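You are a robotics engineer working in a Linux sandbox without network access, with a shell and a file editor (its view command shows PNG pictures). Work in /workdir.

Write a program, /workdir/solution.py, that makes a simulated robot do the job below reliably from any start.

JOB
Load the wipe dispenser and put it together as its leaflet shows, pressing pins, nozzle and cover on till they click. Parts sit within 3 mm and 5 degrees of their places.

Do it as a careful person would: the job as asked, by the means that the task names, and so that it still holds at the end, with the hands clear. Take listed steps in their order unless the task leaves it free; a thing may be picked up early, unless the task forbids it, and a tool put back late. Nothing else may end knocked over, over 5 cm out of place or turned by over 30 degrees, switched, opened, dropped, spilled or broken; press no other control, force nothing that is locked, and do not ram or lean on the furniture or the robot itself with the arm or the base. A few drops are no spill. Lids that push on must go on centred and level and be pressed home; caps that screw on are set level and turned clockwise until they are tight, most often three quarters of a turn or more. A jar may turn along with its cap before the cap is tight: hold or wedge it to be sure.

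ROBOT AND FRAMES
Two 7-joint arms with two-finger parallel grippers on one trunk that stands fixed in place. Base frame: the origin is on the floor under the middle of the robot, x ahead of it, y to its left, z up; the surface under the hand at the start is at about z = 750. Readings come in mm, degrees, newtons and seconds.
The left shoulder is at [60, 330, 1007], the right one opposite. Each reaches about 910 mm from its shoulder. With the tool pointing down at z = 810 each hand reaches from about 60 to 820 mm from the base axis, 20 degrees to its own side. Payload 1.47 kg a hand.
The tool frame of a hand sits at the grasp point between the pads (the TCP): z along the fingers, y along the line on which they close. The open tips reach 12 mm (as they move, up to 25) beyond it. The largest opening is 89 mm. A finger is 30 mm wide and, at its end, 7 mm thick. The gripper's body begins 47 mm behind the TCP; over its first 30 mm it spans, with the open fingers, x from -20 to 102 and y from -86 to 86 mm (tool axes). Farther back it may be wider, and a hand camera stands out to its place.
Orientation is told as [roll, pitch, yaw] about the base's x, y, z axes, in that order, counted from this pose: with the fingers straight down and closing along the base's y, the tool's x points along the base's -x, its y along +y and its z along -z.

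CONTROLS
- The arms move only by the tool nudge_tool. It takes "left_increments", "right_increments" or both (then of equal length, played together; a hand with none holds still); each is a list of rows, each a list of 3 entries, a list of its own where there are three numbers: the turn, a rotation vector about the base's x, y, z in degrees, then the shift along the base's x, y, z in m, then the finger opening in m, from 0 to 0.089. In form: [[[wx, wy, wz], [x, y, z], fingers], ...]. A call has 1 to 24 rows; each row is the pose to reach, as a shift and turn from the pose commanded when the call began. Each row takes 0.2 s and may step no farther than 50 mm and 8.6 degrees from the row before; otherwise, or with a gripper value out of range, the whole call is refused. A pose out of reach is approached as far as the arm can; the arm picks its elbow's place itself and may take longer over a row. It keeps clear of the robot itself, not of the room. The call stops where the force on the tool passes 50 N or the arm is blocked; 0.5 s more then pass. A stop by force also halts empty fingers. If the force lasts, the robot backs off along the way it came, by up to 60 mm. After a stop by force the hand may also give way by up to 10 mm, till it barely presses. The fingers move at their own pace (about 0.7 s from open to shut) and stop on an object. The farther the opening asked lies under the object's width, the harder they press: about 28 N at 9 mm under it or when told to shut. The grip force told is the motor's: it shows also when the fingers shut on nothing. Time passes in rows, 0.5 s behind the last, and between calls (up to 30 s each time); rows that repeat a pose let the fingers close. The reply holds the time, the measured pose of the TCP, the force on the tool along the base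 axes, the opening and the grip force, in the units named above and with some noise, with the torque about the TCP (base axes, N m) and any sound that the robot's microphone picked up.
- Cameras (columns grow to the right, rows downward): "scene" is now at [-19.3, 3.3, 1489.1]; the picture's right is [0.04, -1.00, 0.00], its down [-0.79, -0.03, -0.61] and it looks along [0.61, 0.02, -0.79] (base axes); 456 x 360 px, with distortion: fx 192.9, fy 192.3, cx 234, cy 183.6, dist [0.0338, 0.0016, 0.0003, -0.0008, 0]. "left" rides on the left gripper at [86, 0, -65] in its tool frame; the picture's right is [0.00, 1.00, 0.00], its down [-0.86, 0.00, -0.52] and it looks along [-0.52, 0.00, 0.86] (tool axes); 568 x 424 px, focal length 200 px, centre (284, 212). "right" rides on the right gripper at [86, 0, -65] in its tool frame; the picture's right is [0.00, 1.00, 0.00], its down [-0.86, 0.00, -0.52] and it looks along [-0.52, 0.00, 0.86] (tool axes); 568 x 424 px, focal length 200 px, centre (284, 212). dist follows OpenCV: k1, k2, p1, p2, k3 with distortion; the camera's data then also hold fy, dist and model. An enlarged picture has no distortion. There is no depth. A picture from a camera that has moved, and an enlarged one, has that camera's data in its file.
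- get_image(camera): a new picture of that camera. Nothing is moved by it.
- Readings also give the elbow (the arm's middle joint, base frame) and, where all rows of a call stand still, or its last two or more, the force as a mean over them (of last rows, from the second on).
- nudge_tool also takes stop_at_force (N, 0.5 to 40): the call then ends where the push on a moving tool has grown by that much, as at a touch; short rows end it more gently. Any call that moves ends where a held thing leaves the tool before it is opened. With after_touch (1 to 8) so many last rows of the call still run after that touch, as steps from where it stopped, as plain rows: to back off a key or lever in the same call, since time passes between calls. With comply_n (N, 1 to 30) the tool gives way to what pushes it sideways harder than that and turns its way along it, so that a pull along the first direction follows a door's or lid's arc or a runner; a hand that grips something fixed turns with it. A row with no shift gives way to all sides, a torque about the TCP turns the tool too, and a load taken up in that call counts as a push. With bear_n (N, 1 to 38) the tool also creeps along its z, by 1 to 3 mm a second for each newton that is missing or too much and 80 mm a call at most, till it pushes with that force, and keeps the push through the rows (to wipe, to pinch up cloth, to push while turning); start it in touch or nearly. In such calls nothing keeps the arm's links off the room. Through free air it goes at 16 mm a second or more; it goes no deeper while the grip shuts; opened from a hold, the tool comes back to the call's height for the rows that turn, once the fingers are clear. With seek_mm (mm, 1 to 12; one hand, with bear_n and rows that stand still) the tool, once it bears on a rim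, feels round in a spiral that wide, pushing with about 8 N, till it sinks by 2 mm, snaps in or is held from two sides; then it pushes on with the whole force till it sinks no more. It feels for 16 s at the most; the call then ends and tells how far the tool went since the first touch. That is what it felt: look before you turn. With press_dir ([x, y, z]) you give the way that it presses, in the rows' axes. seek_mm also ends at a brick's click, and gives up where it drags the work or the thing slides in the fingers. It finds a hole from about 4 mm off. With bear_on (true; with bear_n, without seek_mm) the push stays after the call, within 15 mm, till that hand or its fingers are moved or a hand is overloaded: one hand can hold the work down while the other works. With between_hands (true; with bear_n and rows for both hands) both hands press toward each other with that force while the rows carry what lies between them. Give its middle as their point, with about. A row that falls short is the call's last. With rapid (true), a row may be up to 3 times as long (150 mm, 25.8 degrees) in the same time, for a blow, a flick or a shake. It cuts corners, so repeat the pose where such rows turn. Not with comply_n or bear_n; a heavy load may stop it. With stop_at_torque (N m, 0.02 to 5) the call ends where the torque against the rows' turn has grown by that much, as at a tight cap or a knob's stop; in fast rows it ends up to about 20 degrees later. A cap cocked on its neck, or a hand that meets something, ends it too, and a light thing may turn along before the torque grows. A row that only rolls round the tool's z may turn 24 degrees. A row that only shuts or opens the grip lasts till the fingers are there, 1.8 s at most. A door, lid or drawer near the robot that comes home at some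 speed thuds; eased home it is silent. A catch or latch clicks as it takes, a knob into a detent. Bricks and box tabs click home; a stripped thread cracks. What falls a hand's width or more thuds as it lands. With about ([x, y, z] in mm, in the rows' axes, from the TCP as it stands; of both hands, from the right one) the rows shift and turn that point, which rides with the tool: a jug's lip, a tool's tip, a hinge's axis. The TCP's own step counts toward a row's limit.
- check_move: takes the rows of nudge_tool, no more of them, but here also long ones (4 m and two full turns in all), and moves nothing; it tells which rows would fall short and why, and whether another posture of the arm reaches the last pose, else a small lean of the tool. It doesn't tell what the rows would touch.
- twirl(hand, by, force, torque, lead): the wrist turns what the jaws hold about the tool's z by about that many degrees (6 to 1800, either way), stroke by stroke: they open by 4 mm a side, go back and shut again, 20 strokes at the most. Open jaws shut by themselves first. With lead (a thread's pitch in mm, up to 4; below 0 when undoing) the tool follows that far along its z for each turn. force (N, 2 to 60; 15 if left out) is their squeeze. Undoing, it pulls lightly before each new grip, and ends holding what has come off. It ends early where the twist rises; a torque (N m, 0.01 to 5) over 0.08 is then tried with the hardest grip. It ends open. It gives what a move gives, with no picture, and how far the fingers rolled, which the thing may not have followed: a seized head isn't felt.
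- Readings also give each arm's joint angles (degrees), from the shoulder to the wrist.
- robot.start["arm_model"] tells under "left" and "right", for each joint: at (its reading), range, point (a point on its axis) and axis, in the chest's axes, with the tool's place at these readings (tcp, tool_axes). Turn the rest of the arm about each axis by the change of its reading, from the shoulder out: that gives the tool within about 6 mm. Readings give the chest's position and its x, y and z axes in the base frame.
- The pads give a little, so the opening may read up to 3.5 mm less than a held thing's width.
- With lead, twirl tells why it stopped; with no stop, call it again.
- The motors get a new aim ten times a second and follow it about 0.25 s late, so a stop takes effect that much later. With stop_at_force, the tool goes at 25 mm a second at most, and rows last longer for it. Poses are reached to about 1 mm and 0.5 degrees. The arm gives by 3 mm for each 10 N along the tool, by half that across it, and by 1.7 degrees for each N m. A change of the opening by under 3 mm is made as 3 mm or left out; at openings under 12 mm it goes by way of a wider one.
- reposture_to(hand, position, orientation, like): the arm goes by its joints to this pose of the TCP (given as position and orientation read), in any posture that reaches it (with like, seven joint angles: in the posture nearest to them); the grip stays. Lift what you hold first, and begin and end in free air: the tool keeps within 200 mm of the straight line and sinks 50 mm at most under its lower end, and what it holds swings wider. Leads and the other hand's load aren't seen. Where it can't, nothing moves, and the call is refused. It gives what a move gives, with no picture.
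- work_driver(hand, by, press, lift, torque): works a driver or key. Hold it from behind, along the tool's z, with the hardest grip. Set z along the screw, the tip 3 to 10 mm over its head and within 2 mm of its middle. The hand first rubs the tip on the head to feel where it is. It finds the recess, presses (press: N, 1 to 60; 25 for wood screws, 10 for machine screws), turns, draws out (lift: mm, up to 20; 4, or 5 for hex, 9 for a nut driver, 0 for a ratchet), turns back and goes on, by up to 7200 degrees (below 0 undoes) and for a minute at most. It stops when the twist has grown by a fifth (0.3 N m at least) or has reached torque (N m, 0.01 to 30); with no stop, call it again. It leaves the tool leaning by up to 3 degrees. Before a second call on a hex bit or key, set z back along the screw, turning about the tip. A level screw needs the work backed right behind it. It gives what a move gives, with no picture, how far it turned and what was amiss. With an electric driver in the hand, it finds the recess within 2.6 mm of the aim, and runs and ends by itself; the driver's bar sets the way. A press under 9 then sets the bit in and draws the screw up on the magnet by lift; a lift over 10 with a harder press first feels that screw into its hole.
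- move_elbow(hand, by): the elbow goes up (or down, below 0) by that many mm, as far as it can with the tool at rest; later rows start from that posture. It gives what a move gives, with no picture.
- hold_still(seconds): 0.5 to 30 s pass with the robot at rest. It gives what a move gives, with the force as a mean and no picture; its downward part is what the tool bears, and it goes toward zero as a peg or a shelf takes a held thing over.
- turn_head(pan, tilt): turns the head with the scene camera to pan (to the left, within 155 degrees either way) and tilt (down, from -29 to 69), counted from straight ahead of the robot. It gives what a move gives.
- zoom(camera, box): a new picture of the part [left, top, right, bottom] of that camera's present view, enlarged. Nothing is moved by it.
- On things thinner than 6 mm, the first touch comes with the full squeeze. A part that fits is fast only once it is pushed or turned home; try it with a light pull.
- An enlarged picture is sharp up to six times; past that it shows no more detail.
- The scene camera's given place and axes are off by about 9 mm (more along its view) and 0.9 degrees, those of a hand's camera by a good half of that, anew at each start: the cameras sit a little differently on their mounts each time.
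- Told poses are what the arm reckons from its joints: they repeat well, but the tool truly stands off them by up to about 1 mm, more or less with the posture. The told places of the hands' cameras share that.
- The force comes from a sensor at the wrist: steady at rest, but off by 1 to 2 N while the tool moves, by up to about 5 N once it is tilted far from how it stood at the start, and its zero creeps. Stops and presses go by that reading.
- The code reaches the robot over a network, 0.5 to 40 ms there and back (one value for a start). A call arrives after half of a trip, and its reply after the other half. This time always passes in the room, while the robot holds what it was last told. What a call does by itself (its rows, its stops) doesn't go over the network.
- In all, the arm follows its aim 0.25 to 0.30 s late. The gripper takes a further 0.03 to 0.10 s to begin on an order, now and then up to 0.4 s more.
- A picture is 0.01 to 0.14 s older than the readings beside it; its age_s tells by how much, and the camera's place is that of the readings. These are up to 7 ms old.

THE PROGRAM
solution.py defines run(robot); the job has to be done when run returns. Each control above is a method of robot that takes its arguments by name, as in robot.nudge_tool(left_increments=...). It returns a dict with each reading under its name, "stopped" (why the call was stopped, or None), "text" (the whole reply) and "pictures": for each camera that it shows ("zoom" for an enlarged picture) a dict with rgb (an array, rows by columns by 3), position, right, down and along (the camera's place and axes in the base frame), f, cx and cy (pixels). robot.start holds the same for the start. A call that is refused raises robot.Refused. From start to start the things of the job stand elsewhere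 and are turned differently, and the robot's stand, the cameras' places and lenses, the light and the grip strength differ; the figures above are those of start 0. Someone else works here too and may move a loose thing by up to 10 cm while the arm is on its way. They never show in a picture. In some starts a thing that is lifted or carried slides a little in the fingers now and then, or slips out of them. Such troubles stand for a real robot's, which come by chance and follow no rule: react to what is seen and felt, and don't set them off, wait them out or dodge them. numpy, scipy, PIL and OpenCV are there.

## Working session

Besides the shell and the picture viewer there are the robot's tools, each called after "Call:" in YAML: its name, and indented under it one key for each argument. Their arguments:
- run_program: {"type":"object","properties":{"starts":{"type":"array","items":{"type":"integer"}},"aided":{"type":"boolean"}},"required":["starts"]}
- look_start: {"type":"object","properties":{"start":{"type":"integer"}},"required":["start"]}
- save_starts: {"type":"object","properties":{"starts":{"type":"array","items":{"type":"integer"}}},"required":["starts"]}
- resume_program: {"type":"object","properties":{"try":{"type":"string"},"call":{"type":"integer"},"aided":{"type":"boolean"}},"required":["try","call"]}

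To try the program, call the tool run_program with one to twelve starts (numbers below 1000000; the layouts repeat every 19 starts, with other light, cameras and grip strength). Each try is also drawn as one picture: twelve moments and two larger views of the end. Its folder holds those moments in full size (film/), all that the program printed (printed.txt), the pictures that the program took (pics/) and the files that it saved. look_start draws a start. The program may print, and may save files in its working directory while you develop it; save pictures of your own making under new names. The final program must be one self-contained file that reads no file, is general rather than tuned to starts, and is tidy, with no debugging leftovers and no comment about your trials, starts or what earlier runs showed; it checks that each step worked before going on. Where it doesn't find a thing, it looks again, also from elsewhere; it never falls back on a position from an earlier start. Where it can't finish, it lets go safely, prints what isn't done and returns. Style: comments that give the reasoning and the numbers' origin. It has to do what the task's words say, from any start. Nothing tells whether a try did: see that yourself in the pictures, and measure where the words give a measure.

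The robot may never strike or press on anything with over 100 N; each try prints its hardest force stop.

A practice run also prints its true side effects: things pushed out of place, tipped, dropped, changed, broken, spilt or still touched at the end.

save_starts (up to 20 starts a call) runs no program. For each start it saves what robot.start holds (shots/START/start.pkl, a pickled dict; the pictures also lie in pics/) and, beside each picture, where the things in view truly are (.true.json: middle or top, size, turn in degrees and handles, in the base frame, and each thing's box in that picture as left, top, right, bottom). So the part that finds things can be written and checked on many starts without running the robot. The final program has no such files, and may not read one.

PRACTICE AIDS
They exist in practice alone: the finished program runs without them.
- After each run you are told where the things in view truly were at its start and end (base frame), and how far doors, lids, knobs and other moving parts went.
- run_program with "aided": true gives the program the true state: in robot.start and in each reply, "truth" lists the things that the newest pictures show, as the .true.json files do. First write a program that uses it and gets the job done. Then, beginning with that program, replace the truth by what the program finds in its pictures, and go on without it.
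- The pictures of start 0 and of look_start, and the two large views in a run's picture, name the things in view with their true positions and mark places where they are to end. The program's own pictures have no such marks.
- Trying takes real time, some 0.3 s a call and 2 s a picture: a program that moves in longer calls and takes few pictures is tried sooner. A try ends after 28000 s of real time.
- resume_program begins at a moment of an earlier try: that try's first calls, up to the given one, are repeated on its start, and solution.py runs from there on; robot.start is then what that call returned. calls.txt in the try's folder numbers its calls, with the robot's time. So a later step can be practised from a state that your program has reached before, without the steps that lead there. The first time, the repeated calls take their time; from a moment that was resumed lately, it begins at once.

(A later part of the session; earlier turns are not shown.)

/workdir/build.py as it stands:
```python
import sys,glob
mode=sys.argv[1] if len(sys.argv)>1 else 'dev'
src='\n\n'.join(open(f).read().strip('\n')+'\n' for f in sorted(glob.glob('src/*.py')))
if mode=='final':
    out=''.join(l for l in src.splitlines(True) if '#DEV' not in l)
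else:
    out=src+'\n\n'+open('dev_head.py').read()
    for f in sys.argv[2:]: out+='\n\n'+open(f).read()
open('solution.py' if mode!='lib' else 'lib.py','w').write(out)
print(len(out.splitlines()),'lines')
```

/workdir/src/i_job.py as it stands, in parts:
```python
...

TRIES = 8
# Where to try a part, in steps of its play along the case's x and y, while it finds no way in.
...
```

```bash
cd /workdir && cat src/h_eyes.py; cat sm.sh lg.sh tr.sh
```

```text
# ---------------------------------------------------------------- looking around

def around(shape, T, margin):
    """The corners of a box round the shape, `margin` mm wider on each side."""
    corners = np.array(list(itertools.product((-1, 1), repeat=3)))
    return apply(T, shape.middle + corners * (shape.size / 2 + margin))


class Eyes:
    """Takes the hand cameras where they are needed, and keeps the scene up to date."""

    def __init__(self, scene):
        self.scene = scene
        self.sighting = None  # the first shot of the case, and its pose in that camera's frame
        self.doubts = []  # (shape, point): where a part was lost sight of
        self.hints = []  # (support, shape, point): where one showed, but in no usual pose
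        self.rounds = 0  # surveys that left something missing

    def go(self, arm, T):
        """Moves an arm to T. Only one is out at a time."""
        scene = self.scene
        if scene.active not in (None, arm):
            scene.park(scene.active)
        scene.active = arm
        scene.travel(arm, T)

    def view(self, arm, point, distance, yaws, tilts):
        """Aims the camera at a point, from the first free one of these sides. False if none is."""
        side = np.sign(arm.chain.shoulder[1])
        for tilt, yaw in itertools.product(tilts, yaws):
            T = view_pose(point, distance, side * yaw, tilt)
            if self.scene.room_at(arm, T) > 10:
                self.go(arm, T)
                return True
        return False

    def overlook(self, point, distance, yaw, tilts=(12, -5, 28, -22, 40)):
        """A shot of the surroundings of a point from above, by the nearer free hand, or None."""
        for arm in sorted(self.scene.arms, key=lambda a: (bool(a.held), norm(a.chain.shoulder - point))):
            if self.view(arm, point, distance, yaw + np.array([0, 20, 50, 80, 130]), tilts):
                return arm.look(point + 0.6 * distance * grid((-1, 1), (-1, 1)).reshape(-1, 3))
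        return None

    def fit_case(self, shot, T, turns=(0,)):
        """Fits the case in a shot of a camera that may sit up to 18 mm off along its view."""
        sight = shot.camera[:3, 3] - apply(T, CASE.middle)
        best = (T, 0.0)
        for turn, depth in itertools.product(turns, (0, -6, 6, -12, 12, -18, 18)):
            guess = moved(T, depth * sight / norm(sight), turn * UP)
            best = max(best, fit(CASE, guess, [shot], (30, 30, 30, 1, 1, 8), shift=22, reach=4),
                       key=lambda result: result[1])
            if best[1] > 0.9:
                break
        mark(shot, CASE, *best)  #DEV
        return best

    def find_case(self):
        """Looks for the empty case from high above. The board lies under its first place."""
        scene, arm = self.scene, self.scene.arms[0]
        for x, y, yaw in ((480, 30, 25), (560, 100, 90), (480, -100, 150)):
            below = pose((x, y, TABLE_TOP + BOARD_THICKNESS), yaw=-90)
            if not self.view(arm, below[:3, 3], 470, (yaw, yaw + 20), (12, -5, 28)):
                continue
            for at, yaw in spots(arm.look(), CASE, below, level(1000, 600)):
                T = pose((*at[:2], below[2, 3]), yaw=yaw)
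                shot = arm.look(around(CASE, T, 35))
                T, share = self.fit_case(shot, T, (0, -10, 10))
                if share > 0.7:
                    # The case looks the same from both ends; its y is taken to point forward.
                    T = T if T[0, 1] > 0 else T @ pose(yaw=180)
                    scene.case = Part(CASE, levelled(T, below[2, 3]))
                    scene.parts = [scene.case]
                    if self.sighting is None:
                        self.sighting = (shot, inverse(shot.camera) @ T)
                        scene.board = scene.case.pose @ inverse(CASE_ON_BOARD)
                    return
        raise Retry('the case is not to be seen')

    def calibrate(self, arm):
        """The cameras sit some millimetres off their told places, more than the fits allow.
        Six slanting views of the case from all round show by how much."""
        views, case = [], self.scene.case
        for yaw, tilts in ((25, (-25, -12, 35)), (70, (-22, 35, -10)), (110, (25, 12, -10)),
                           (150, (-22, 40, 28)), (195, (40, 28, -10)), (235, (-22, 35, 12))):
            if self.view(arm, case.middle, 240, (yaw,), tilts):
                shot = arm.look(around(CASE, case.pose, 22))
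                T, share = self.fit_case(shot, case.pose)
                if share > 0.7:
                    views.append((shot, T))
        if len(views) >= 4:
            T, scatter = calibrate(arm, views)
            log('calibrated', arm.side, len(views), T, scatter, inverse(MOUNT) @ arm.mount)  #DEV
            if scatter < 0.5:
                return T
        arm.mount = MOUNT
        raise Retry(f'the {arm.side} camera does not see the case clearly')

    def prepare(self):
        scene = self.scene
        for arm in scene.arms:
            scene.park(arm)
        self.find_case()
        left, right = (self.calibrate(arm) for arm in scene.arms)
        if norm(offset(left, right)[0]) > 5:
            raise Retry('the case was moved')
        scene.case.put(moved(left, *np.divide(offset(left, right), 2)))
        shot, seen = self.sighting
        first = levelled(shot.camera @ seen, scene.case.pose[2, 3])
        stayed = norm(offset(first, scene.case.pose)[0]) < 6
        log('first sighting', first, stayed)  #DEV
        scene.board = (scene.case.pose if stayed else first) @ inverse(CASE_ON_BOARD)

    def top_shot(self, arm):
        top = self.scene.lid or self.scene.case
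        return arm.look(around(top.shape, top.pose, 8), [(arm.held.shape, arm.held.pose)] if arm.held else [])

    def track(self, shots, shift=5):
        """Measures anew where the case stands: by its rim or, once that is on, by the lid."""
        scene = self.scene
        top = scene.lid or scene.case
        seat = inverse(scene.case.pose) @ top.pose
        T, share = fit(top.shape, levelled(scene.case.pose, scene.board[2, 3]) @ seat, shots,
                       (5, 5, 1.5, 0.2, 0.2, 3), scene.things([top, scene.case]), shift=shift)
        for shot in shots: mark(shot, top.shape, T, share)  #DEV
        log('track', T @ inverse(seat), share, len(shots))  #DEV
        if share > 0.6:
            scene.case.put(T @ inverse(seat))
        return share > 0.6

    def retrieve_case(self):
        """Finds the case after it has been moved."""
        scene = self.scene
        top, last = scene.lid or scene.case, scene.case.pose
        frame = raised(scene.board, top.pose[2, 3] - last[2, 3])
        for yaw in (25, 110, 200):
            shot = self.overlook(top.middle, 330, yaw)
            for at, turn in spots(shot, top.shape, frame, level(900, 400)) if shot else ():
                turn += 180 * (angle(pose(yaw=turn)[:3, 0], last[:3, 0]) > 90)
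                for doubt in (0, -7, 7):
                    scene.case.put(pose((*at[:2], last[2, 3]), yaw=turn + doubt))
                    if self.track([shot], 20) and self.track([self.top_shot(shot.arm)]):
                        return
            scene.case.put(last)
        raise Retry('the case is not to be seen')

    def doubt(self, part, radius=0.0):
        """Forgets a part and the loose ones round it; the next survey begins there."""
        self.doubts.append((part.shape, part.middle))
        gone = [part] + [p for p in self.scene.loose() if norm(p.middle - part.middle) < radius]
        self.scene.parts = [p for p in self.scene.parts if p not in gone]

    def survey(self, wanted, step):
        """Looks on till the loose parts are all known: `wanted` lists their shapes.
        step: the shape and seat of the part that is next to go in."""
        scene = self.scene
        doubts, self.doubts, self.hints = self.doubts, [], []
        for shape, point in doubts:
            self.scan(wanted, (*apply(inverse(scene.board), point)[:2], 280, 25), step)
            self.hunt(wanted, shape, point)
        places = [(200, -20, 370, 25), (-200, -20, 370, 25), (0, -110, 300, 90), (0, 130, 300, 200),
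                  *[(x, y, 270, 120) for x in (310, 130, -130, -310) for y in (-110, 90)]]
        if scene.active is scene.arms[0]:
            places[:2] = places[1::-1]
        for place in places:
            self.scan(wanted, place)
        for _, shape, point in sorted(self.hints, key=lambda hint: -hint[0])[:3]:
            self.hunt(wanted, shape, point)
        if self.missing(wanted) and step[0] in self.missing(wanted) and self.rounds:
            self.hunt(wanted, step[0], scene.case.middle)
        self.rounds += bool(self.missing(wanted))

    def missing(self, wanted):
        """The plate comes first: in part or as a whole it can pass for a window or a refill."""
        shapes = [s for s in dict.fromkeys(wanted) if len(self.scene.loose(s)) < wanted.count(s)]
        return sorted(shapes, key=lambda s: (s is not PLATE, -s.span))

    def register(self, shape, T):
        scene = self.scene
        if gap(apply(T, [shape.middle]), [(p.shape, p.pose) for p in scene.parts], 5) > 1.5:
            scene.parts.append(Part(shape, T))
            log('found', shape.name, T)  #DEV

    def scan(self, wanted, place, step=(None, None)):
        """Seeks the missing parts in their usual poses, from over a place (x, y, distance, yaw)."""
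        if not self.missing(wanted):
            return
        x, y, distance, yaw = place
        # Other sides give other glare and show what stood hidden.
        shot = self.overlook(apply(self.scene.board, (x, y, 0)), distance, (yaw + 70 * self.rounds) % 210)
        for shape in self.missing(wanted) if shot else ():
            found = self.in_seats(shot, shape, step[1] if shape is step[0] else None)
            if shape is not WINDOW or PLATE not in self.missing(wanted):
                found = itertools.chain(found, self.on_ground(shot, shape))
            for T in found:
                self.register(shape, T)
                if shape not in self.missing(wanted):
                    break

    def in_case(self, arm, shape, T, but=()):
        """The pose and support of a part that is to stand in the case at about T."""
        model, others, lean = (WINDOW_TOP, (), 0.5) if shape is WINDOW else (shape, self.scene.things(but), 3)
        shot = arm.look(around(model, T, 12))
        T, share = fit(model, T, [shot], (2, 2, 2, lean, lean, 3), others, shift=4)
        mark(shot, model, T, share)  #DEV
        log('in case', inverse(self.scene.case.pose) @ T, share)  #DEV
        return T, share

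    def in_seats(self, shot, shape, seat):
        """The poses of windows in their holder, and of a part that has fallen into its seat."""
        scene = self.scene
        for slot in WINDOWS_ON_BOARD * (shape is WINDOW):
            T = scene.board @ slot
            if shot.inside(shot.project(around(shape, T, 0))[0]).all():
                close = shot.arm.look(around(shape, T, 12))
                T, share = fit(shape, T, [close], SLOTTED, scene.things(), shift=5, axes=T[:3, :3])
                mark(close, shape, T, share)  #DEV
                log('slot', T, share)  #DEV
                if share > 0.7:
                    yield T
        if seat is not None:
            T = scene.case.pose @ raised(seat, STANDING.get(shape, 0))
            if shot.inside(shot.project(around(shape, T, 0))[0]).all():
                T, share = self.in_case(shot.arm, shape, T)
                if share > 0.7:
                    yield T

    def on_ground(self, shot, shape):
        """The poses of parts that lie on the board, on the table or over the edge between them."""
        scene = self.scene
        known = [(p.shape, p.pose) for p in scene.parts] + [(LEAFLET, scene.board @ LEAFLET_ON_BOARD)]
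        for at, yaw in spots(shot, shape, scene.board, GROUND, known):
            T, share = locate(scene, shape, shot, at, yaw, scene.screens())
            mark(shot, shape, T, share)  #DEV
            if 0.4 < share < 0.9:  # an enlarged picture settles the doubt
                close = shot.arm.look(around(shape, T, 15))
                T, share = locate(scene, shape, close, at, heading(T[:3, 0]), scene.screens())
                mark(close, shape, T, share)  #DEV
            log('spot', shape.name, T, share)  #DEV
            if share > (0.7 if self.rounds else 0.8):
                yield T
            else:
                self.hints.append((share, shape, at))

    def hunt(self, wanted, shape, point):
        """Seeks a missing part in any pose near a point: from above, and slanting from two sides."""
        if shape not in self.missing(wanted):
            return
        point = np.array([*point[:2], self.scene.board[2, 3] + 35])
        shots = [self.overlook(point, 250, (yaw + 70 * self.rounds) % 210, tilts)
                 for yaw, tilts in ((25, (-14, 38, -5)), (115, (-14, 38, 28)), (115, (12, 28, -5)))]
        shots = [shot for shot in shots if shot]
        T, share = discover(self.scene, shape, shots, point) if len(shots) > 1 else (None, 0.0)
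        log('hunt', shape.name, point, T, share, len(shots))  #DEV
        hunted(self.scene, shape, shots, point, T, share)  #DEV
        if share > 0.7:
            self.register(shape, T)
#!/bin/bash
# sm.sh PREFIX : retries per run
for d in /workdir/runs/$1*/; do echo "== $(basename $d) $(tail -1 $d/printed.txt | cut -c1-90)"; grep 'RETRY\|swing refused\| drag \| hunt ' $d/log.txt | sed -E 's/ RETRY the / /; s/\[[^]]*\]//g; s/ +/ /g' | cut -c1-75 | head -${N:-14} | tr '\n' ';'; echo; done
#!/bin/bash
# lg.sh RUN [from to] : log without the move trace
f=$(ls -d /workdir/runs/$1*/log.txt | tail -1)
if [ -n "$2" ]; then awk -v a=$2 -v b=${3:-99999} '$1+0>=a && $1+0<=b || $1+0==0' $f | cut -c1-${W:-170}; else grep -v '     \. ' $f | cut -c1-${W:-150}; fi
#!/bin/bash
# tr.sh RUN from to : compact trace
f=$(ls -d /workdir/runs/$1*/log.txt | tail -1)
awk -v a=$2 -v b=$3 '$1+0>=a && $1+0<=b' $f | sed -E 's/      \. / /; s/\{.stop_at_force.: /f/; s/\((right|left) hand\)//; s/the force on the tool changed.*measured one/touch/; s/the force on the tool changed.*$/touch/; s/; the commanded pose.*one//; s/stopped in row/stop/; s/ +/ /g' | { if [ -z "$Q" ]; then sed -E 's/ q \[[^]]*\]//'; else cat; fi; } | cut -c1-${W:-150}
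```

```bash
cd /workdir && sed -i 's/^TRIES = 8$/TRIES = 12  # for each step; drawing a part out of a corner may take several/' src/i_job.py && python3 build.py dev x_run.py && python3 -c "import ast;ast.parse(open('solution.py').read())"
```

```text
2247 lines
```

Call:
run_program:
  starts: [135,141]

```text
start 135: the program ran to its end; ended at 964 s after 636 calls; force stops 0; side effects: none; picture: runs/042_start135/film.png
truly, at the start (base frame, mm): moisture pad middle [560.0, 225.0, 775.0], turned -90.0 degrees; wipe refill middle [451.0, 231.0, 770.0], turned -70.0 degrees; wipe refill middle [308.0, 251.0, 770.0], turned -98.0 degrees; weight plate middle [365.0, -206.0, 769.0], turned 8.0 degrees; side window middle [455.0, 376.0, 792.0], turned 0.0 degrees; side window middle [455.0, 336.0, 792.0], turned 0.0 degrees; dispenser lid middle [579.0, -267.0, 773.0], turned -117.0 degrees; corner pin middle [286.0, -129.0, 763.0], turned -95.0 degrees; corner pin middle [397.0, -327.0, 770.0], turned -10.0 degrees; corner pin middle [483.0, -377.0, 770.0], turned -4.0 degrees; corner pin middle [479.0, -229.0, 770.0], turned -71.0 degrees; nozzle middle [286.0, 138.0, 765.0], turned -81.0 degrees; nozzle cover middle [319.0, -340.0, 775.0], turned -61.0 degrees; dispenser case middle [500.0, 10.0, 798.0], turned -90.0 degrees; dispenser parts board middle [455.0, 10.0, 764.0], turned -90.0 degrees; dispenser leaflet middle [721.0, 50.0, 883.0], turned -90.0 degrees
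truly, at the end (base frame, mm): moisture pad middle [500.0, 9.0, 779.0], turned -90.0 degrees; wipe refill middle [500.0, 9.0, 792.0], turned 90.0 degrees; wipe refill middle [500.0, 10.0, 808.0], turned 90.0 degrees; weight plate middle [500.0, 10.0, 823.0], turned 90.0 degrees; side window middle [464.0, 10.0, 804.0], turned -90.0 degrees; side window middle [537.0, 10.0, 804.0], turned 90.0 degrees; dispenser lid middle [500.0, 11.0, 839.0], turned -90.0 degrees; corner pin middle [471.0, 85.0, 837.0], turned 71.0 degrees; corner pin middle [471.0, -65.0, 838.0], turned 25.0 degrees; corner pin middle [529.0, -65.0, 838.0], turned -48.0 degrees; corner pin middle [529.0, 85.0, 838.0], turned 34.0 degrees; nozzle middle [500.0, 11.0, 851.0], turned -16.0 degrees; nozzle cover middle [500.0, 11.0, 863.0], turned 62.0 degrees; dispenser case middle [500.0, 10.0, 798.0], turned -90.0 degrees
truly, parts that move: navy bottle lid turns from 0 (shut) to 150 (open) degrees: -0 at the start, -0 to -0 on the way, -0 at the end
DONE

start 141: the program ran to its end; ended at 1625 s after 1327 calls; force stops 0; side effects: none; picture: runs/042_start141/film.png
truly, at the start (base frame, mm): moisture pad middle [560.0, 175.0, 775.0], turned -90.0 degrees; wipe refill middle [460.0, 175.0, 770.0], turned -90.0 degrees; wipe refill middle [324.0, 265.0, 770.0], turned 68.0 degrees; weight plate middle [291.0, -109.0, 768.0], turned 88.0 degrees; side window middle [455.0, 326.0, 792.0], turned 0.0 degrees; side window middle [455.0, 286.0, 792.0], turned 0.0 degrees; dispenser lid middle [550.0, -265.0, 773.0], turned -90.0 degrees; corner pin middle [423.0, 4.0, 770.0], turned -59.0 degrees; corner pin middle [418.0, -235.0, 770.0], turned -144.0 degrees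; corner pin middle [402.0, -307.0, 770.0], turned -47.0 degrees; corner pin middle [348.0, -183.0, 770.0], turned -114.0 degrees; nozzle middle [403.0, -144.0, 770.0], turned 114.0 degrees; nozzle cover middle [473.0, -402.0, 775.0], turned -66.0 degrees; dispenser case middle [500.0, -40.0, 798.0], turned -90.0 degrees; dispenser parts board middle [455.0, -40.0, 764.0], turned -90.0 degrees; dispenser leaflet middle [721.0, 0.0, 883.0], turned -90.0 degrees
truly, at the end (base frame, mm): moisture pad middle [500.0, -41.0, 779.0], turned -91.0 degrees; wipe refill middle [501.0, -41.0, 792.0], turned -90.0 degrees; wipe refill middle [500.0, -40.0, 808.0], turned 90.0 degrees; weight plate middle [501.0, -41.0, 823.0], turned 89.0 degrees; side window middle [538.0, -41.0, 804.0], turned 90.0 degrees; side window middle [464.0, -40.0, 804.0], turned -90.0 degrees; dispenser lid middle [500.0, -40.0, 839.0], turned 90.0 degrees; corner pin middle [530.0, -115.0, 838.0], turned 43.0 degrees; corner pin middle [472.0, -115.0, 838.0], turned -102.0 degrees; corner pin middle [472.0, 35.0, 837.0], turned 120.0 degrees; corner pin middle [530.0, 35.0, 838.0], turned 56.0 degrees; nozzle middle [500.0, -40.0, 851.0], turned 109.0 degrees; nozzle cover middle [500.0, -40.0, 863.0], turned -154.0 degrees; dispenser case middle [501.0, -40.0, 798.0], turned -90.0 degrees; dispenser parts board middle [455.0, -40.0, 764.0], turned -90.0 degrees
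DONE
```

```bash
cd /workdir && N=40 ./sm.sh 042 && grep "STATE" runs/042_start141/log.txt | tr '\n' ';'
```

```text
== 042_start135 DONE
 437 corner pin is not where it was; 450 hunt corner pin None 0.0 3;
== 042_start141 DONE
 457 side window slipped out of the fingers; 723 side window is not where it was;
  46 STATE -1;  60 STATE 0;  82 STATE 1; 106 STATE 2; 129 STATE 3; 150 STATE 4; 894 STATE 5; 918 STATE 6; 940 STATE 7; 999 STATE 8;1057 STATE 9;1142 STATE 10;1251 STATE 11;1285 STATE 12;1324 STATE 13;
```

View /workdir/runs/042_start141/film.png

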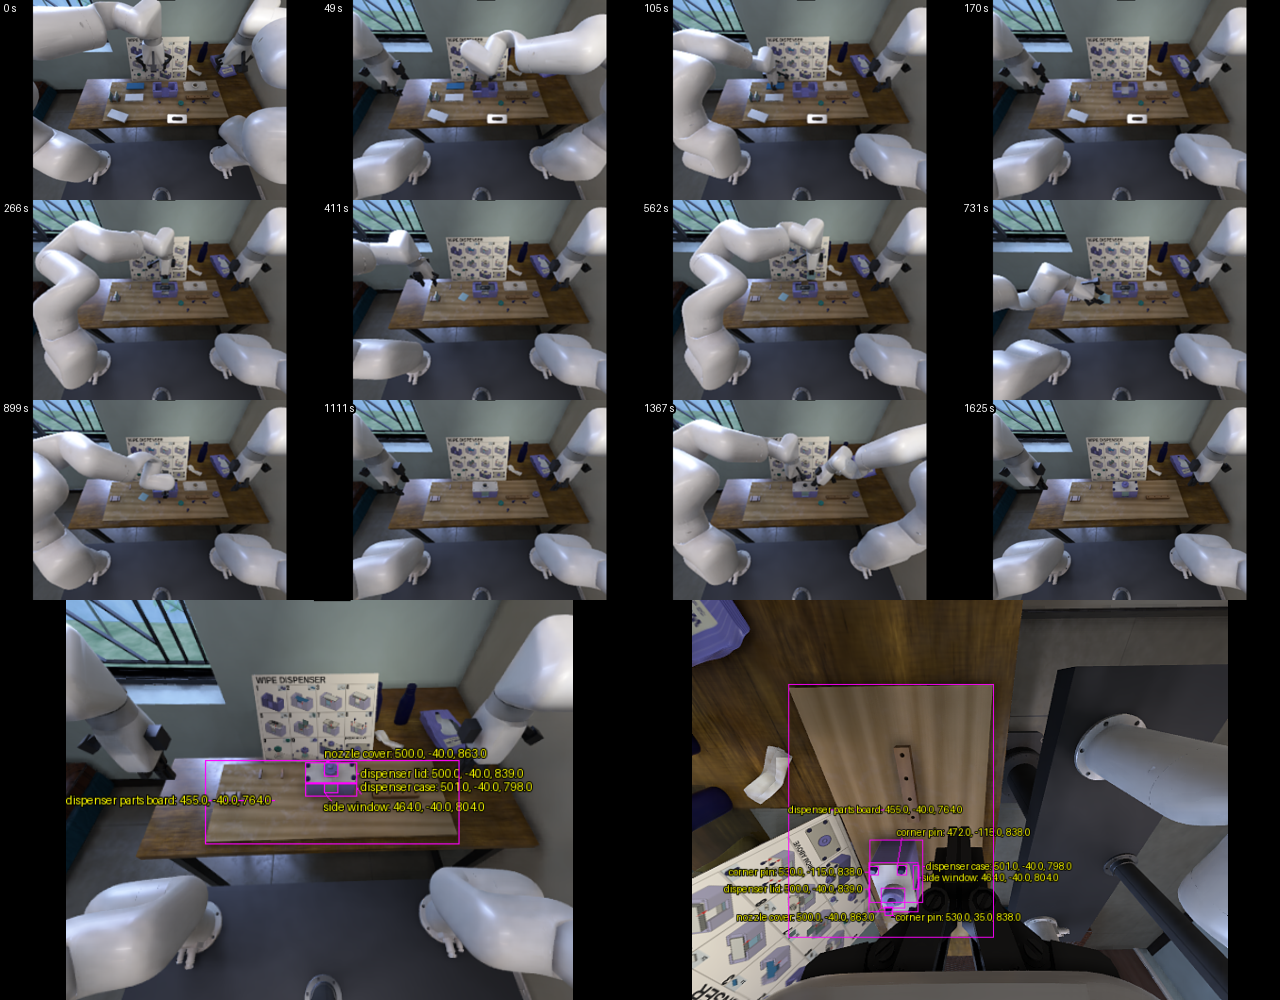

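```bash
cd /workdir && ./lg.sh 042_start141 | awk '$1+0>=150 && $1+0<=460' | cut -c1-130 | head -130
```

```text
 150 in case [0.9 -0.0 53.2 | 0.4 0.3 179.5] 0.93
 150 STATE 4
 150 pick side window left [458.2 325.5 833.3 | -1.7 0.1 178.6] 4 20 0
 153 far [454.6 329.8 762.5 | 2.9 -0.2 -1.3] 0.75
 155 near [454.7 330.5 762.8 | 3.3 -0.1 -1.8] 0.73
 158 gripped 4.7 25.7 [-0.28  2.56  0.45]
 163 in hand [ 0.02 -0.1  -1.47] [ 0.01  0.   -0.04] 0.75
 164 track [499.1 -40.0 763.3 | -0.0 -0.1 -91.0] 0.97 1
 166 in hand [ 0.03 -0.07 -0.86] [-0.01  0.   -0.03] 0.83
 167 track [499.4 -40.0 763.3 | -0.0 -0.1 -91.1] 1.0 2
 168 aligned (0, 0) [-0.14  0.02  0.22]
 169 lowered side window True 59.38 [ 0.5 -0.2  0.8]
 170 lowered side window True 59.38 [0.7 0.  0.6]
 175 in hand [ 0.01 -0.05 -0.68] [-0.   -0.   -0.02] 0.61
 176 track [499.5 -40.2 763.0 | -0.0 0.0 -91.1] 1.0 1
 178 in hand [ 0.03 -0.09 -0.77] [ 0.01 -0.   -0.03] 0.74
 179 track [499.4 -40.2 763.1 | 0.0 0.0 -91.2] 0.87 2
 180 aligned (0, 0) [ 0.16 -0.22  0.03]
 181 lowered side window True 59.67 [ 0.9 -0.4  0.5]
 182 lowered side window True 59.67 [ 0.5 -0.1  0.7]
 187 in hand [ 0.02 -0.07 -0.96] [-0.   -0.   -0.02] 0.69
 188 track [499.0 -39.9 763.3 | -0.0 -0.1 -91.1] 0.96 1
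 190 in hand [ 0.03 -0.07 -0.87] [-0.01  0.   -0.03] 0.78
 191 track [499.4 -40.0 763.4 | -0.0 -0.1 -91.1] 1.0 2
 196 aligned (0, 1) [ 0.36  0.25 -0.07]
 197 lowered side window True 59.27 [ 0.1 -0.2  0.9]
 198 lowered side window True 59.37 [ 0.5 -0.3  0.8]
 203 in hand [ 0.02 -0.06 -0.74] [ 0.   -0.   -0.02] 0.64
 204 track [499.7 -40.1 763.0 | -0.0 0.0 -91.2] 0.99 1
 206 in hand [ 0.02 -0.09 -0.75] [ 0.01 -0.   -0.03] 0.73
 207 track [499.4 -40.2 763.0 | 0.0 0.1 -91.2] 0.91 2
 208 aligned (0, -1) [-0.21  0.07 -0.07]
 209 lowered side window True 59.47 [ 0.7 -0.3  0.5]
 210 lowered side window True 59.47 [ 1.3 -0.2  0.5]
 215 in hand [ 0.02 -0.08 -1.08] [ 0.01  0.   -0.03] 0.71
 216 track [499.0 -40.0 763.3 | -0.0 -0.0 -91.1] 0.96 1
 218 in hand [ 0.03 -0.08 -0.81] [-0.    0.   -0.03] 0.82
 219 track [499.3 -40.0 763.0 | -0.0 -0.1 -91.0] 0.96 2
 221 aligned (1, 0) [0.05 0.06 0.07]
 222 lowered side window True 59.13 [ 0.6 -0.4  0.4]
 223 lowered side window True 59.13 [ 0.6 -0.7  0.3]
 228 in hand [ 0.02 -0.08 -0.75] [ 0.   -0.   -0.03] 0.66
 229 track [499.5 -40.3 763.2 | -0.0 0.0 -91.1] 0.99 1
 231 in hand [ 0.03 -0.1  -0.84] [ 0.    0.   -0.04] 0.73
 232 track [499.2 -40.3 763.1 | 0.0 0.1 -91.1] 0.92 2
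 233 aligned (-1, 0) [-0.13 -0.26 -0.51]
 234 lowered side window True 59.41 [ 0.6 -0.4  0.9]
 235 lowered side window True 59.71 [ 0.5 -0.4  0.6]
 240 in hand [ 0.02 -0.08 -0.98] [ 0.    0.   -0.03] 0.73
 241 track [499.1 -40.0 763.3 | -0.0 -0.1 -91.1] 0.96 1
 243 in hand [ 0.03 -0.07 -1.03] [-0.01  0.   -0.03] 0.78
 244 track [499.4 -40.0 763.3 | -0.0 -0.1 -91.1] 0.95 2
 247 aligned (1, 1) [-0.17  0.27 -0.  ]
 248 lowered side window True 59.5 [ 0.3 -0.5  0.7]
 249 lowered side window True 59.5 [ 0.2 -0.5  0.9]
 254 in hand [ 0.03 -0.1  -0.95] [ 0.01  0.   -0.04] 0.67
 255 track [499.7 -40.3 762.9 | -0.0 0.0 -91.1] 0.99 1
 257 in hand [ 0.03 -0.08 -0.87] [-0.    0.   -0.03] 0.75
 258 track [499.5 -40.3 763.0 | 0.0 0.1 -91.2] 0.78 2
 260 aligned (-1, -1) [ 0.3   0.04 -0.15]
 261 lowered side window True 59.66 [ 0.7 -0.2  0.6]
 262 lowered side window True 59.66 [ 1.2 -0.2  0.7]
 265 in hand [ 0.03 -0.08 -0.96] [ 0.    0.   -0.03] 0.74
 266 track [499.5 -40.6 763.2 | -0.0 0.0 -91.1] 1.0 1
 268 in hand [ 0.02 -0.07 -0.76] [ 0.   -0.01 -0.02] 0.76
 269 track [499.1 -40.6 763.1 | 0.0 0.0 -91.1] 0.93 2
 270 aligned (1, -1) [0.18 0.17 0.35]
 271 lowered side window True 59.65 [ 1.1 -0.3  0.9]
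 272 lowered side window True 59.45 [ 0.8 -0.1  1.1]
 277 in hand [ 0.02 -0.07 -0.87] [ 0.    0.   -0.02] 0.73
 278 track [499.0 -40.3 763.2 | -0.0 -0.1 -91.1] 0.96 1
 280 in hand [ 0.02 -0.07 -1.03] [-0.01  0.   -0.03] 0.79
 281 track [499.4 -40.1 763.2 | -0.0 -0.1 -91.1] 0.98 2
 285 aligned (-1, 1) [ 0.05 -0.22 -0.21]
 286 lowered side window True 59.41 [ 0.4 -0.5  0.7]
 287 lowered side window True 59.71 [0.6 0.  1. ]
 289 in hand [ 0.01 -0.05 -0.83] [-0.01 -0.   -0.01] 0.88
 299 slot [457.2 285.6 762.5 | 0.0 0.0 -0.5] 0.0
 300 slot [454.4 319.5 762.5 | 0.0 0.0 -0.5] 0.0
 300 spot side window [442.5 127.6 764.7 | 90.0 0.0 58.6] 0.99
 300 found side window [442.5 127.6 764.7 | 90.0 0.0 58.6]
 300 pick side window left [457.1 286.3 833.3 | 2.2 -0.4 178.9] 4 20 0
 303 far [454.4 284.3 762.5 | -2.3 0.1 -1.1] 0.87
 305 near [454.4 284.7 762.8 | -2.2 0.2 -1.9] 0.99
 308 gripped 4.3 25.6 [-0.27  1.4  -0.29]
 312 in hand [ 0.02 -0.07 -0.18] [ 0.   -0.   -0.02] 0.65
 313 track [499.5 -40.4 763.1 | -0.0 0.0 -91.2] 1.0 1
 315 in hand [ 0.03 -0.09 -0.4 ] [ 0.02 -0.   -0.03] 0.73
 316 track [499.3 -40.3 762.9 | -0.0 0.0 -91.2] 0.93 2
 319 aligned (0, 0) [-0.14 -0.12  0.3 ]
 320 lowered side window True 59.3 [ 0.3 -0.3  0.7]
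 321 lowered side window True 59.3 [ 0.4 -0.2  0.5]
 326 in hand [ 0.02 -0.07 -0.71] [ 0.    0.   -0.03] 0.67
 327 track [498.9 -39.9 763.3 | -0.0 -0.1 -91.1] 0.95 1
 329 in hand [ 0.04 -0.09 -0.52] [ 0.    0.01 -0.03] 0.79
 330 track [499.2 -39.8 763.2 | -0.0 -0.1 -91.1] 0.92 2
 331 aligned (0, 0) [0.07 0.13 0.42]
 332 lowered side window True 58.98 [ 0.3 -0.3  0.9]
 333 lowered side window True 59.08 [ 0.5 -0.3  0.9]
 336 in hand [ 0.01 -0.07 -1.36] [ 0.01 -0.   -0.02] 0.79
 337 track [498.8 -40.1 763.4 | -0.0 -0.1 -91.2] 0.95 1
 339 in hand [ 0.03 -0.08 -0.64] [-0.01  0.   -0.03] 0.85
 340 track [499.0 -40.1 763.3 | -0.0 -0.1 -91.1] 0.75 2
 341 aligned (0, 1) [-0.06  0.03  0.02]
 342 lowered side window True 59.18 [ 0.2 -0.2  0.7]
 343 lowered side window True 59.18 [ 0.3 -0.1  0.7]
 348 in hand [ 0.02 -0.06 -0.51] [-0.01 -0.   -0.02] 0.64
 349 track [499.7 -40.4 763.0 | -0.0 0.0 -91.1] 1.0 1
 351 in hand [ 0.03 -0.09 -0.4 ] [ 0.01 -0.   -0.03] 0.73
 352 track [499.5 -40.4 763.0 | 0.0 0.1 -91.2] 0.92 2
 353 aligned (0, -1) [ 0.1  -0.24 -0.32]
 354 lowered side window True 59.22 [ 0.6 -1.   0.8]
 355 lowered side window True 59.22 [ 1.3 -0.7  1. ]
 360 in hand [ 0.03 -0.09 -0.6 ] [ 0.01  0.01 -0.03] 0.75
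 361 track [499.0 -40.3 763.1 | -0.0 -0.1 -91.1] 0.95 1
 363 in hand [ 0.03 -0.08 -0.55] [-0.    0.   -0.03] 0.84
 364 track [499.3 -40.1 763.0 | -0.0 -0.1 -91.1] 0.96 2
 367 aligned (1, 0) [0.03 0.13 0.08]
 368 lowered side window True 59.52 [ 0.3 -0.4  0.6]
 369 lowered side window True 59.32 [ 0.5 -0.6  0.6]
 374 in hand [ 0.02 -0.05 -0.37] [-0.01 -0.   -0.02] 0.68
 375 track [499.6 -40.4 763.1 | -0.0 0.0 -91.2] 0.99 1
 377 in hand [ 0.03 -0.09 -0.5 ] [ 0.01 -0.   -0.03] 0.76
 378 track [499.4 -40.4 763.0 | 0.0 0.0 -91.2] 0.81 2
 383 aligned (-1, 0) [-0.    0.41  0.21]
 384 lowered side window True 59.29 [ 0.4 -0.9  0.7]
 385 lowered side window True 59.29 [ 0.7 -0.7  0.5]
 390 in hand [ 0.03 -0.09 -0.56] [ 0.01  0.   -0.03] 0.68
 391 track [499.0 -40.1 763.3 | -0.0 -0.1 -91.2] 0.95 1
 393 in hand [ 0.03 -0.07 -0.71] [-0.01  0.   -0.02] 0.77
```

```bash
cd /workdir && W=170 ./tr.sh 042_start141 166 183; sed -n '168,171p' runs/042_start141/calls.txt | cut -c1-600; echo; ./lg.sh 042_start141 | awk '$1+0>=455 && $1+0<=925' | grep -v "in hand\|track\|aligned" | cut -c1-110 | awk '!/lowered side window True 59/' | head -90
```

```text
 166 in hand [ 0.03 -0.07 -0.86] [-0.01 0. -0.03] 0.83
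 167 track [499.4 -40.0 763.3 | -0.0 -0.1 -91.1] 1.0 2
 168 l 3 [536.0 -40.8 908.8 | 0.0 0.1 88.9] F [ 0.47 -0.25 0.39] w 4.0 25.7 
 168 aligned (0, 0) [-0.14 0.02 0.22]
 169 l 22 f3} [536.1 -41.0 904.4 | -0.1 0.1 88.9] F [ 0.5 -0.2 0.8] w 4.0 25.9 stop 5 : touch
 169 lowered side window True 59.38 [ 0.5 -0.2 0.8]
 170 l 22 f5} [536.2 -40.9 904.4 | -0.1 0.1 88.9] F [0.7 0. 0.6] w 4.0 25.7 stop 4 : touch
 170 lowered side window True 59.38 [0.7 0. 0.6]
 171 l 4 [535.9 -40.7 914.7 | -0.1 0.1 88.9] F [ 0.51 -0.14 0.07] w 4.0 25.8 
 172 l 3 [535.6 -40.2 940.2 | 0.1 0.4 88.9] F [ 0.14 -0.23 0.52] w 4.0 25.6 
 173 l 0 reposture [534.8 -80.7 939.9 | -0.1 0.0 -90.9] F [ 0.5 -0.3 0. ] w 4.0 25.8 
 174 l 3 [534.9 -80.3 938.6 | -0.1 0.0 -91.0] F [ 0.51 -0.24 0.03] w 4.0 25.8 
 175 in hand [ 0.01 -0.05 -0.68] [-0. -0. -0.02] 0.61
 176 track [499.5 -40.2 763.0 | -0.0 0.0 -91.1] 1.0 1
 177 l 4 [536.4 -41.0 915.2 | -0.1 0.0 -91.0] F [ 0.51 -0.26 -0.09] w 4.0 25.5 
 178 in hand [ 0.03 -0.09 -0.77] [ 0.01 -0. -0.03] 0.74
 179 track [499.4 -40.2 763.1 | 0.0 0.0 -91.2] 0.87 2
 180 l 3 [535.8 -40.5 908.8 | 0.2 0.1 -91.5] F [ 0.7 -0.45 0.21] w 4.0 25.8 
 180 aligned (0, 0) [ 0.16 -0.22 0.03]
 181 l 22 f3} [535.7 -40.9 904.5 | 0.2 0.1 -91.4] F [ 0.9 -0.4 0.5] w 4.0 25.1 stop 5 : touch
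 181 lowered side window True 59.67 [ 0.9 -0.4 0.5]
 182 l 22 f5} [535.8 -41.0 904.5 | 0.2 0.1 -91.4] F [ 0.5 -0.1 0.7] w 4.0 26.0 stop 4 : touch
 182 lowered side window True 59.67 [ 0.5 -0.1 0.7]
 183 l 4 [536.2 -40.6 914.6 | 0.2 0.1 -91.5] F [ 0.51 -0.38 0.07] w 4.0 25.3 
168 249.2 s nudge_tool
169 250.8 s nudge_tool
170 252.1 s nudge_tool
171 253.4 s nudge_tool

 457 RETRY the side window slipped out of the fingers
 460 spot side window [357.4 66.0 764.7 | 90.0 -0.0 158.3] 1.0
 460 found side window [357.4 66.0 764.7 | 90.0 -0.0 158.3]
 460 pick side window left [377.4 116.2 788.2 | 0.0 45.0 68.3] 55 71 35.21
 463 far [359.6 65.8 765.1 | 90.2 0.0 158.5] 0.97
 465 near [359.8 66.2 765.9 | 90.2 0.0 158.4] 0.98
 468 gripped 54.9 27.9 [ 0.01  0.36 -0.54]
 479 lowered side window True 60.2 [ 0.4 -0.8  0.3]
 480 lowered side window True 60.0 [ 0.1 -0.8  0.3]
 490 lowered side window True 60.72 [ 0.6 -0.9  0.1]
 491 lowered side window True 60.52 [ 0.3 -1.   0.4]
 501 lowered side window True 60.45 [ 0.7 -0.9  0.6]
 502 lowered side window True 60.25 [ 0.5 -1.   0.4]
 511 lowered side window True 60.47 [ 0.6 -0.9  0.5]
 512 lowered side window True 60.37 [ 0.1 -0.9  0.1]
 523 lowered side window True 60.37 [ 0.8 -0.9  0.1]
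 524 lowered side window True 60.27 [ 0.1 -1.2  0.3]
 534 lowered side window True 60.64 [ 0.9 -1.   0.3]
 535 lowered side window True 60.64 [ 0.4 -0.9  0.9]
 548 lowered side window True 60.63 [ 0.8 -1.  -0.2]
 549 lowered side window True 60.53 [ 0.5 -1.   0.3]
 562 lowered side window True 60.22 [ 0.7 -1.4  0.2]
 563 lowered side window True 60.22 [ 0.4 -1.2  0.8]
 572 lowered side window True 60.21 [ 0.6 -1.1  0.4]
 573 lowered side window True 60.21 [ 0.6 -0.9  0.6]
 585 lowered side window True 60.55 [ 0.7 -1.4 -0.2]
 586 lowered side window True 60.45 [ 0.5 -0.8  0.1]
 594 staged [350.8 51.3 764.5 | -90.0 -0.0 -0.1]
 594 pick side window left [351.0 105.3 788.0 | -0.0 45.0 89.9] 55 71 35.21
 596 far [348.2 126.2 764.6 | 89.9 -0.0 1.4] 0.98
 598 near [348.2 126.6 765.3 | 89.8 -0.1 1.5] 0.99
 601 gripped 54.9 27.8 [-0.15  0.01 -0.49]
 612 lowered side window True 60.39 [ 0.7 -1.4  0. ]
 613 lowered side window True 60.19 [ 0.3 -1.   0.2]
 623 lowered side window True 60.75 [ 0.4 -1.2  0.3]
 624 lowered side window True 60.75 [ 0.3 -0.9  0.5]
 633 lowered side window True 60.42 [ 0.5 -1.3  0.2]
 634 lowered side window True 60.42 [ 0.2 -0.8  0.6]
 643 lowered side window True 60.75 [ 0.3 -1.1  0.1]
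 644 lowered side window True 60.55 [ 0.  -1.   0.2]
 654 lowered side window True 60.47 [ 0.4 -1.6  0.2]
 655 lowered side window True 60.27 [ 0.  -1.2  0.5]
 664 lowered side window True 60.42 [ 0.4 -1.3  0.1]
 665 lowered side window True 60.22 [-0.1 -1.   0.1]
 676 lowered side window True 60.72 [ 0.3 -1.4  0. ]
 677 lowered side window True 60.62 [ 0.3 -1.1  0.3]
 687 lowered side window True 60.3 [ 0.4 -1.1  0.5]
 688 lowered side window True 60.3 [ 0.3 -0.9  0.7]
 698 lowered side window True 60.3 [ 0.4 -1.2  0.3]
 699 lowered side window True 60.0 [ 0.3 -1.2  0.4]
 710 lowered side window True 60.44 [ 0.5 -1.2  0.6]
 711 lowered side window True 60.24 [ 0.1 -1.3  0.7]
 719 staged [351.1 51.0 764.5 | -90.0 0.0 0.0]
 719 pick side window left [351.1 105.0 788.0 | 0.0 45.0 90.0] 55 71 35.21
 721 far [351.6 125.1 764.9 | 89.9 -0.0 -1.0] 0.97
 723 near [351.7 125.2 765.3 | 89.8 -0.1 -1.1] 0.0
 723 RETRY the side window is not where it was
 727 spot side window [353.7 187.3 764.7 | 90.0 -0.0 -2.0] 0.99
 727 found side window [353.7 187.3 764.7 | 90.0 -0.0 -2.0]
 727 pick side window left [353.5 182.3 788.1 | -0.0 45.0 88.0] 55 71 35.21
 730 far [354.1 187.3 764.8 | 89.8 -0.0 -2.0] 0.97
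 732 near [354.4 187.5 765.5 | 89.8 -0.1 -2.1] 0.98
 735 gripped 54.9 28.1 [ 0.65  0.16 -0.28]
 746 lowered side window True 60.44 [ 0.  -1.1  0. ]
 747 lowered side window True 60.34 [-0.2 -1.1  0.3]
 756 lowered side window True 60.87 [ 0.5 -1.1  0. ]
 757 lowered side window True 60.67 [ 0.  -1.1  0.5]
 767 lowered side window True 60.6 [ 0.4 -1.1  0.1]
 768 lowered side window True 60.4 [-0.3 -1.1  0.1]
 780 lowered side window True 60.6 [ 0.6 -1.2 -0.1]
 781 lowered side window True 60.4 [ 0. -1.  0.]
 794 lowered side window True 60.61 [ 0.3 -1.1 -0.3]
 795 lowered side window True 60.61 [ 0.  -1.1 -0.2]
 807 lowered side window True 60.78 [ 0.2 -1.2 -0.1]
 808 lowered side window True 60.58 [-0.2 -1.1 -0.2]
 817 lowered side window True 60.53 [ 0.4 -0.9 -0.2]
 818 lowered side window True 60.33 [ 0.1 -0.9 -0.2]
 830 lowered side window True 60.13 [ 0.6 -1.4 -0.3]
 831 lowered side window True 60.13 [ 0.3 -1.   0.2]
 850 lowered side window True 60.74 [ 0.3 -1.3 -0.4]
 851 lowered side window True 60.54 [-0.1 -1.4  0.1]
 859 staged [350.5 50.5 764.5 | -90.0 0.0 -0.1]
 859 pick side window left [350.6 104.5 788.0 | 0.0 45.0 89.9] 55 71 35.21
 861 far [341.9 126.4 764.5 | 90.0 -0.0 12.3] 0.99
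 861 pick side window right [446.8 125.0 788.1 | 0.0 45.0 148.6] 55 71 35.21
 867 far [442.5 127.0 764.3 | 90.0 0.0 59.7] 0.85
 869 near [443.0 127.1 763.8 | 90.1 0.0 59.6] 0.99
 872 gripped 54.9 27.7 [ 0.49 -0.14 -0.91]
 886 lowered side window False 35.11 [ 0.1  1.2 -0.5]
 889 in case [-4.1 41.4 47.2 | -0.0 -0.0 0.1] 0.27
```

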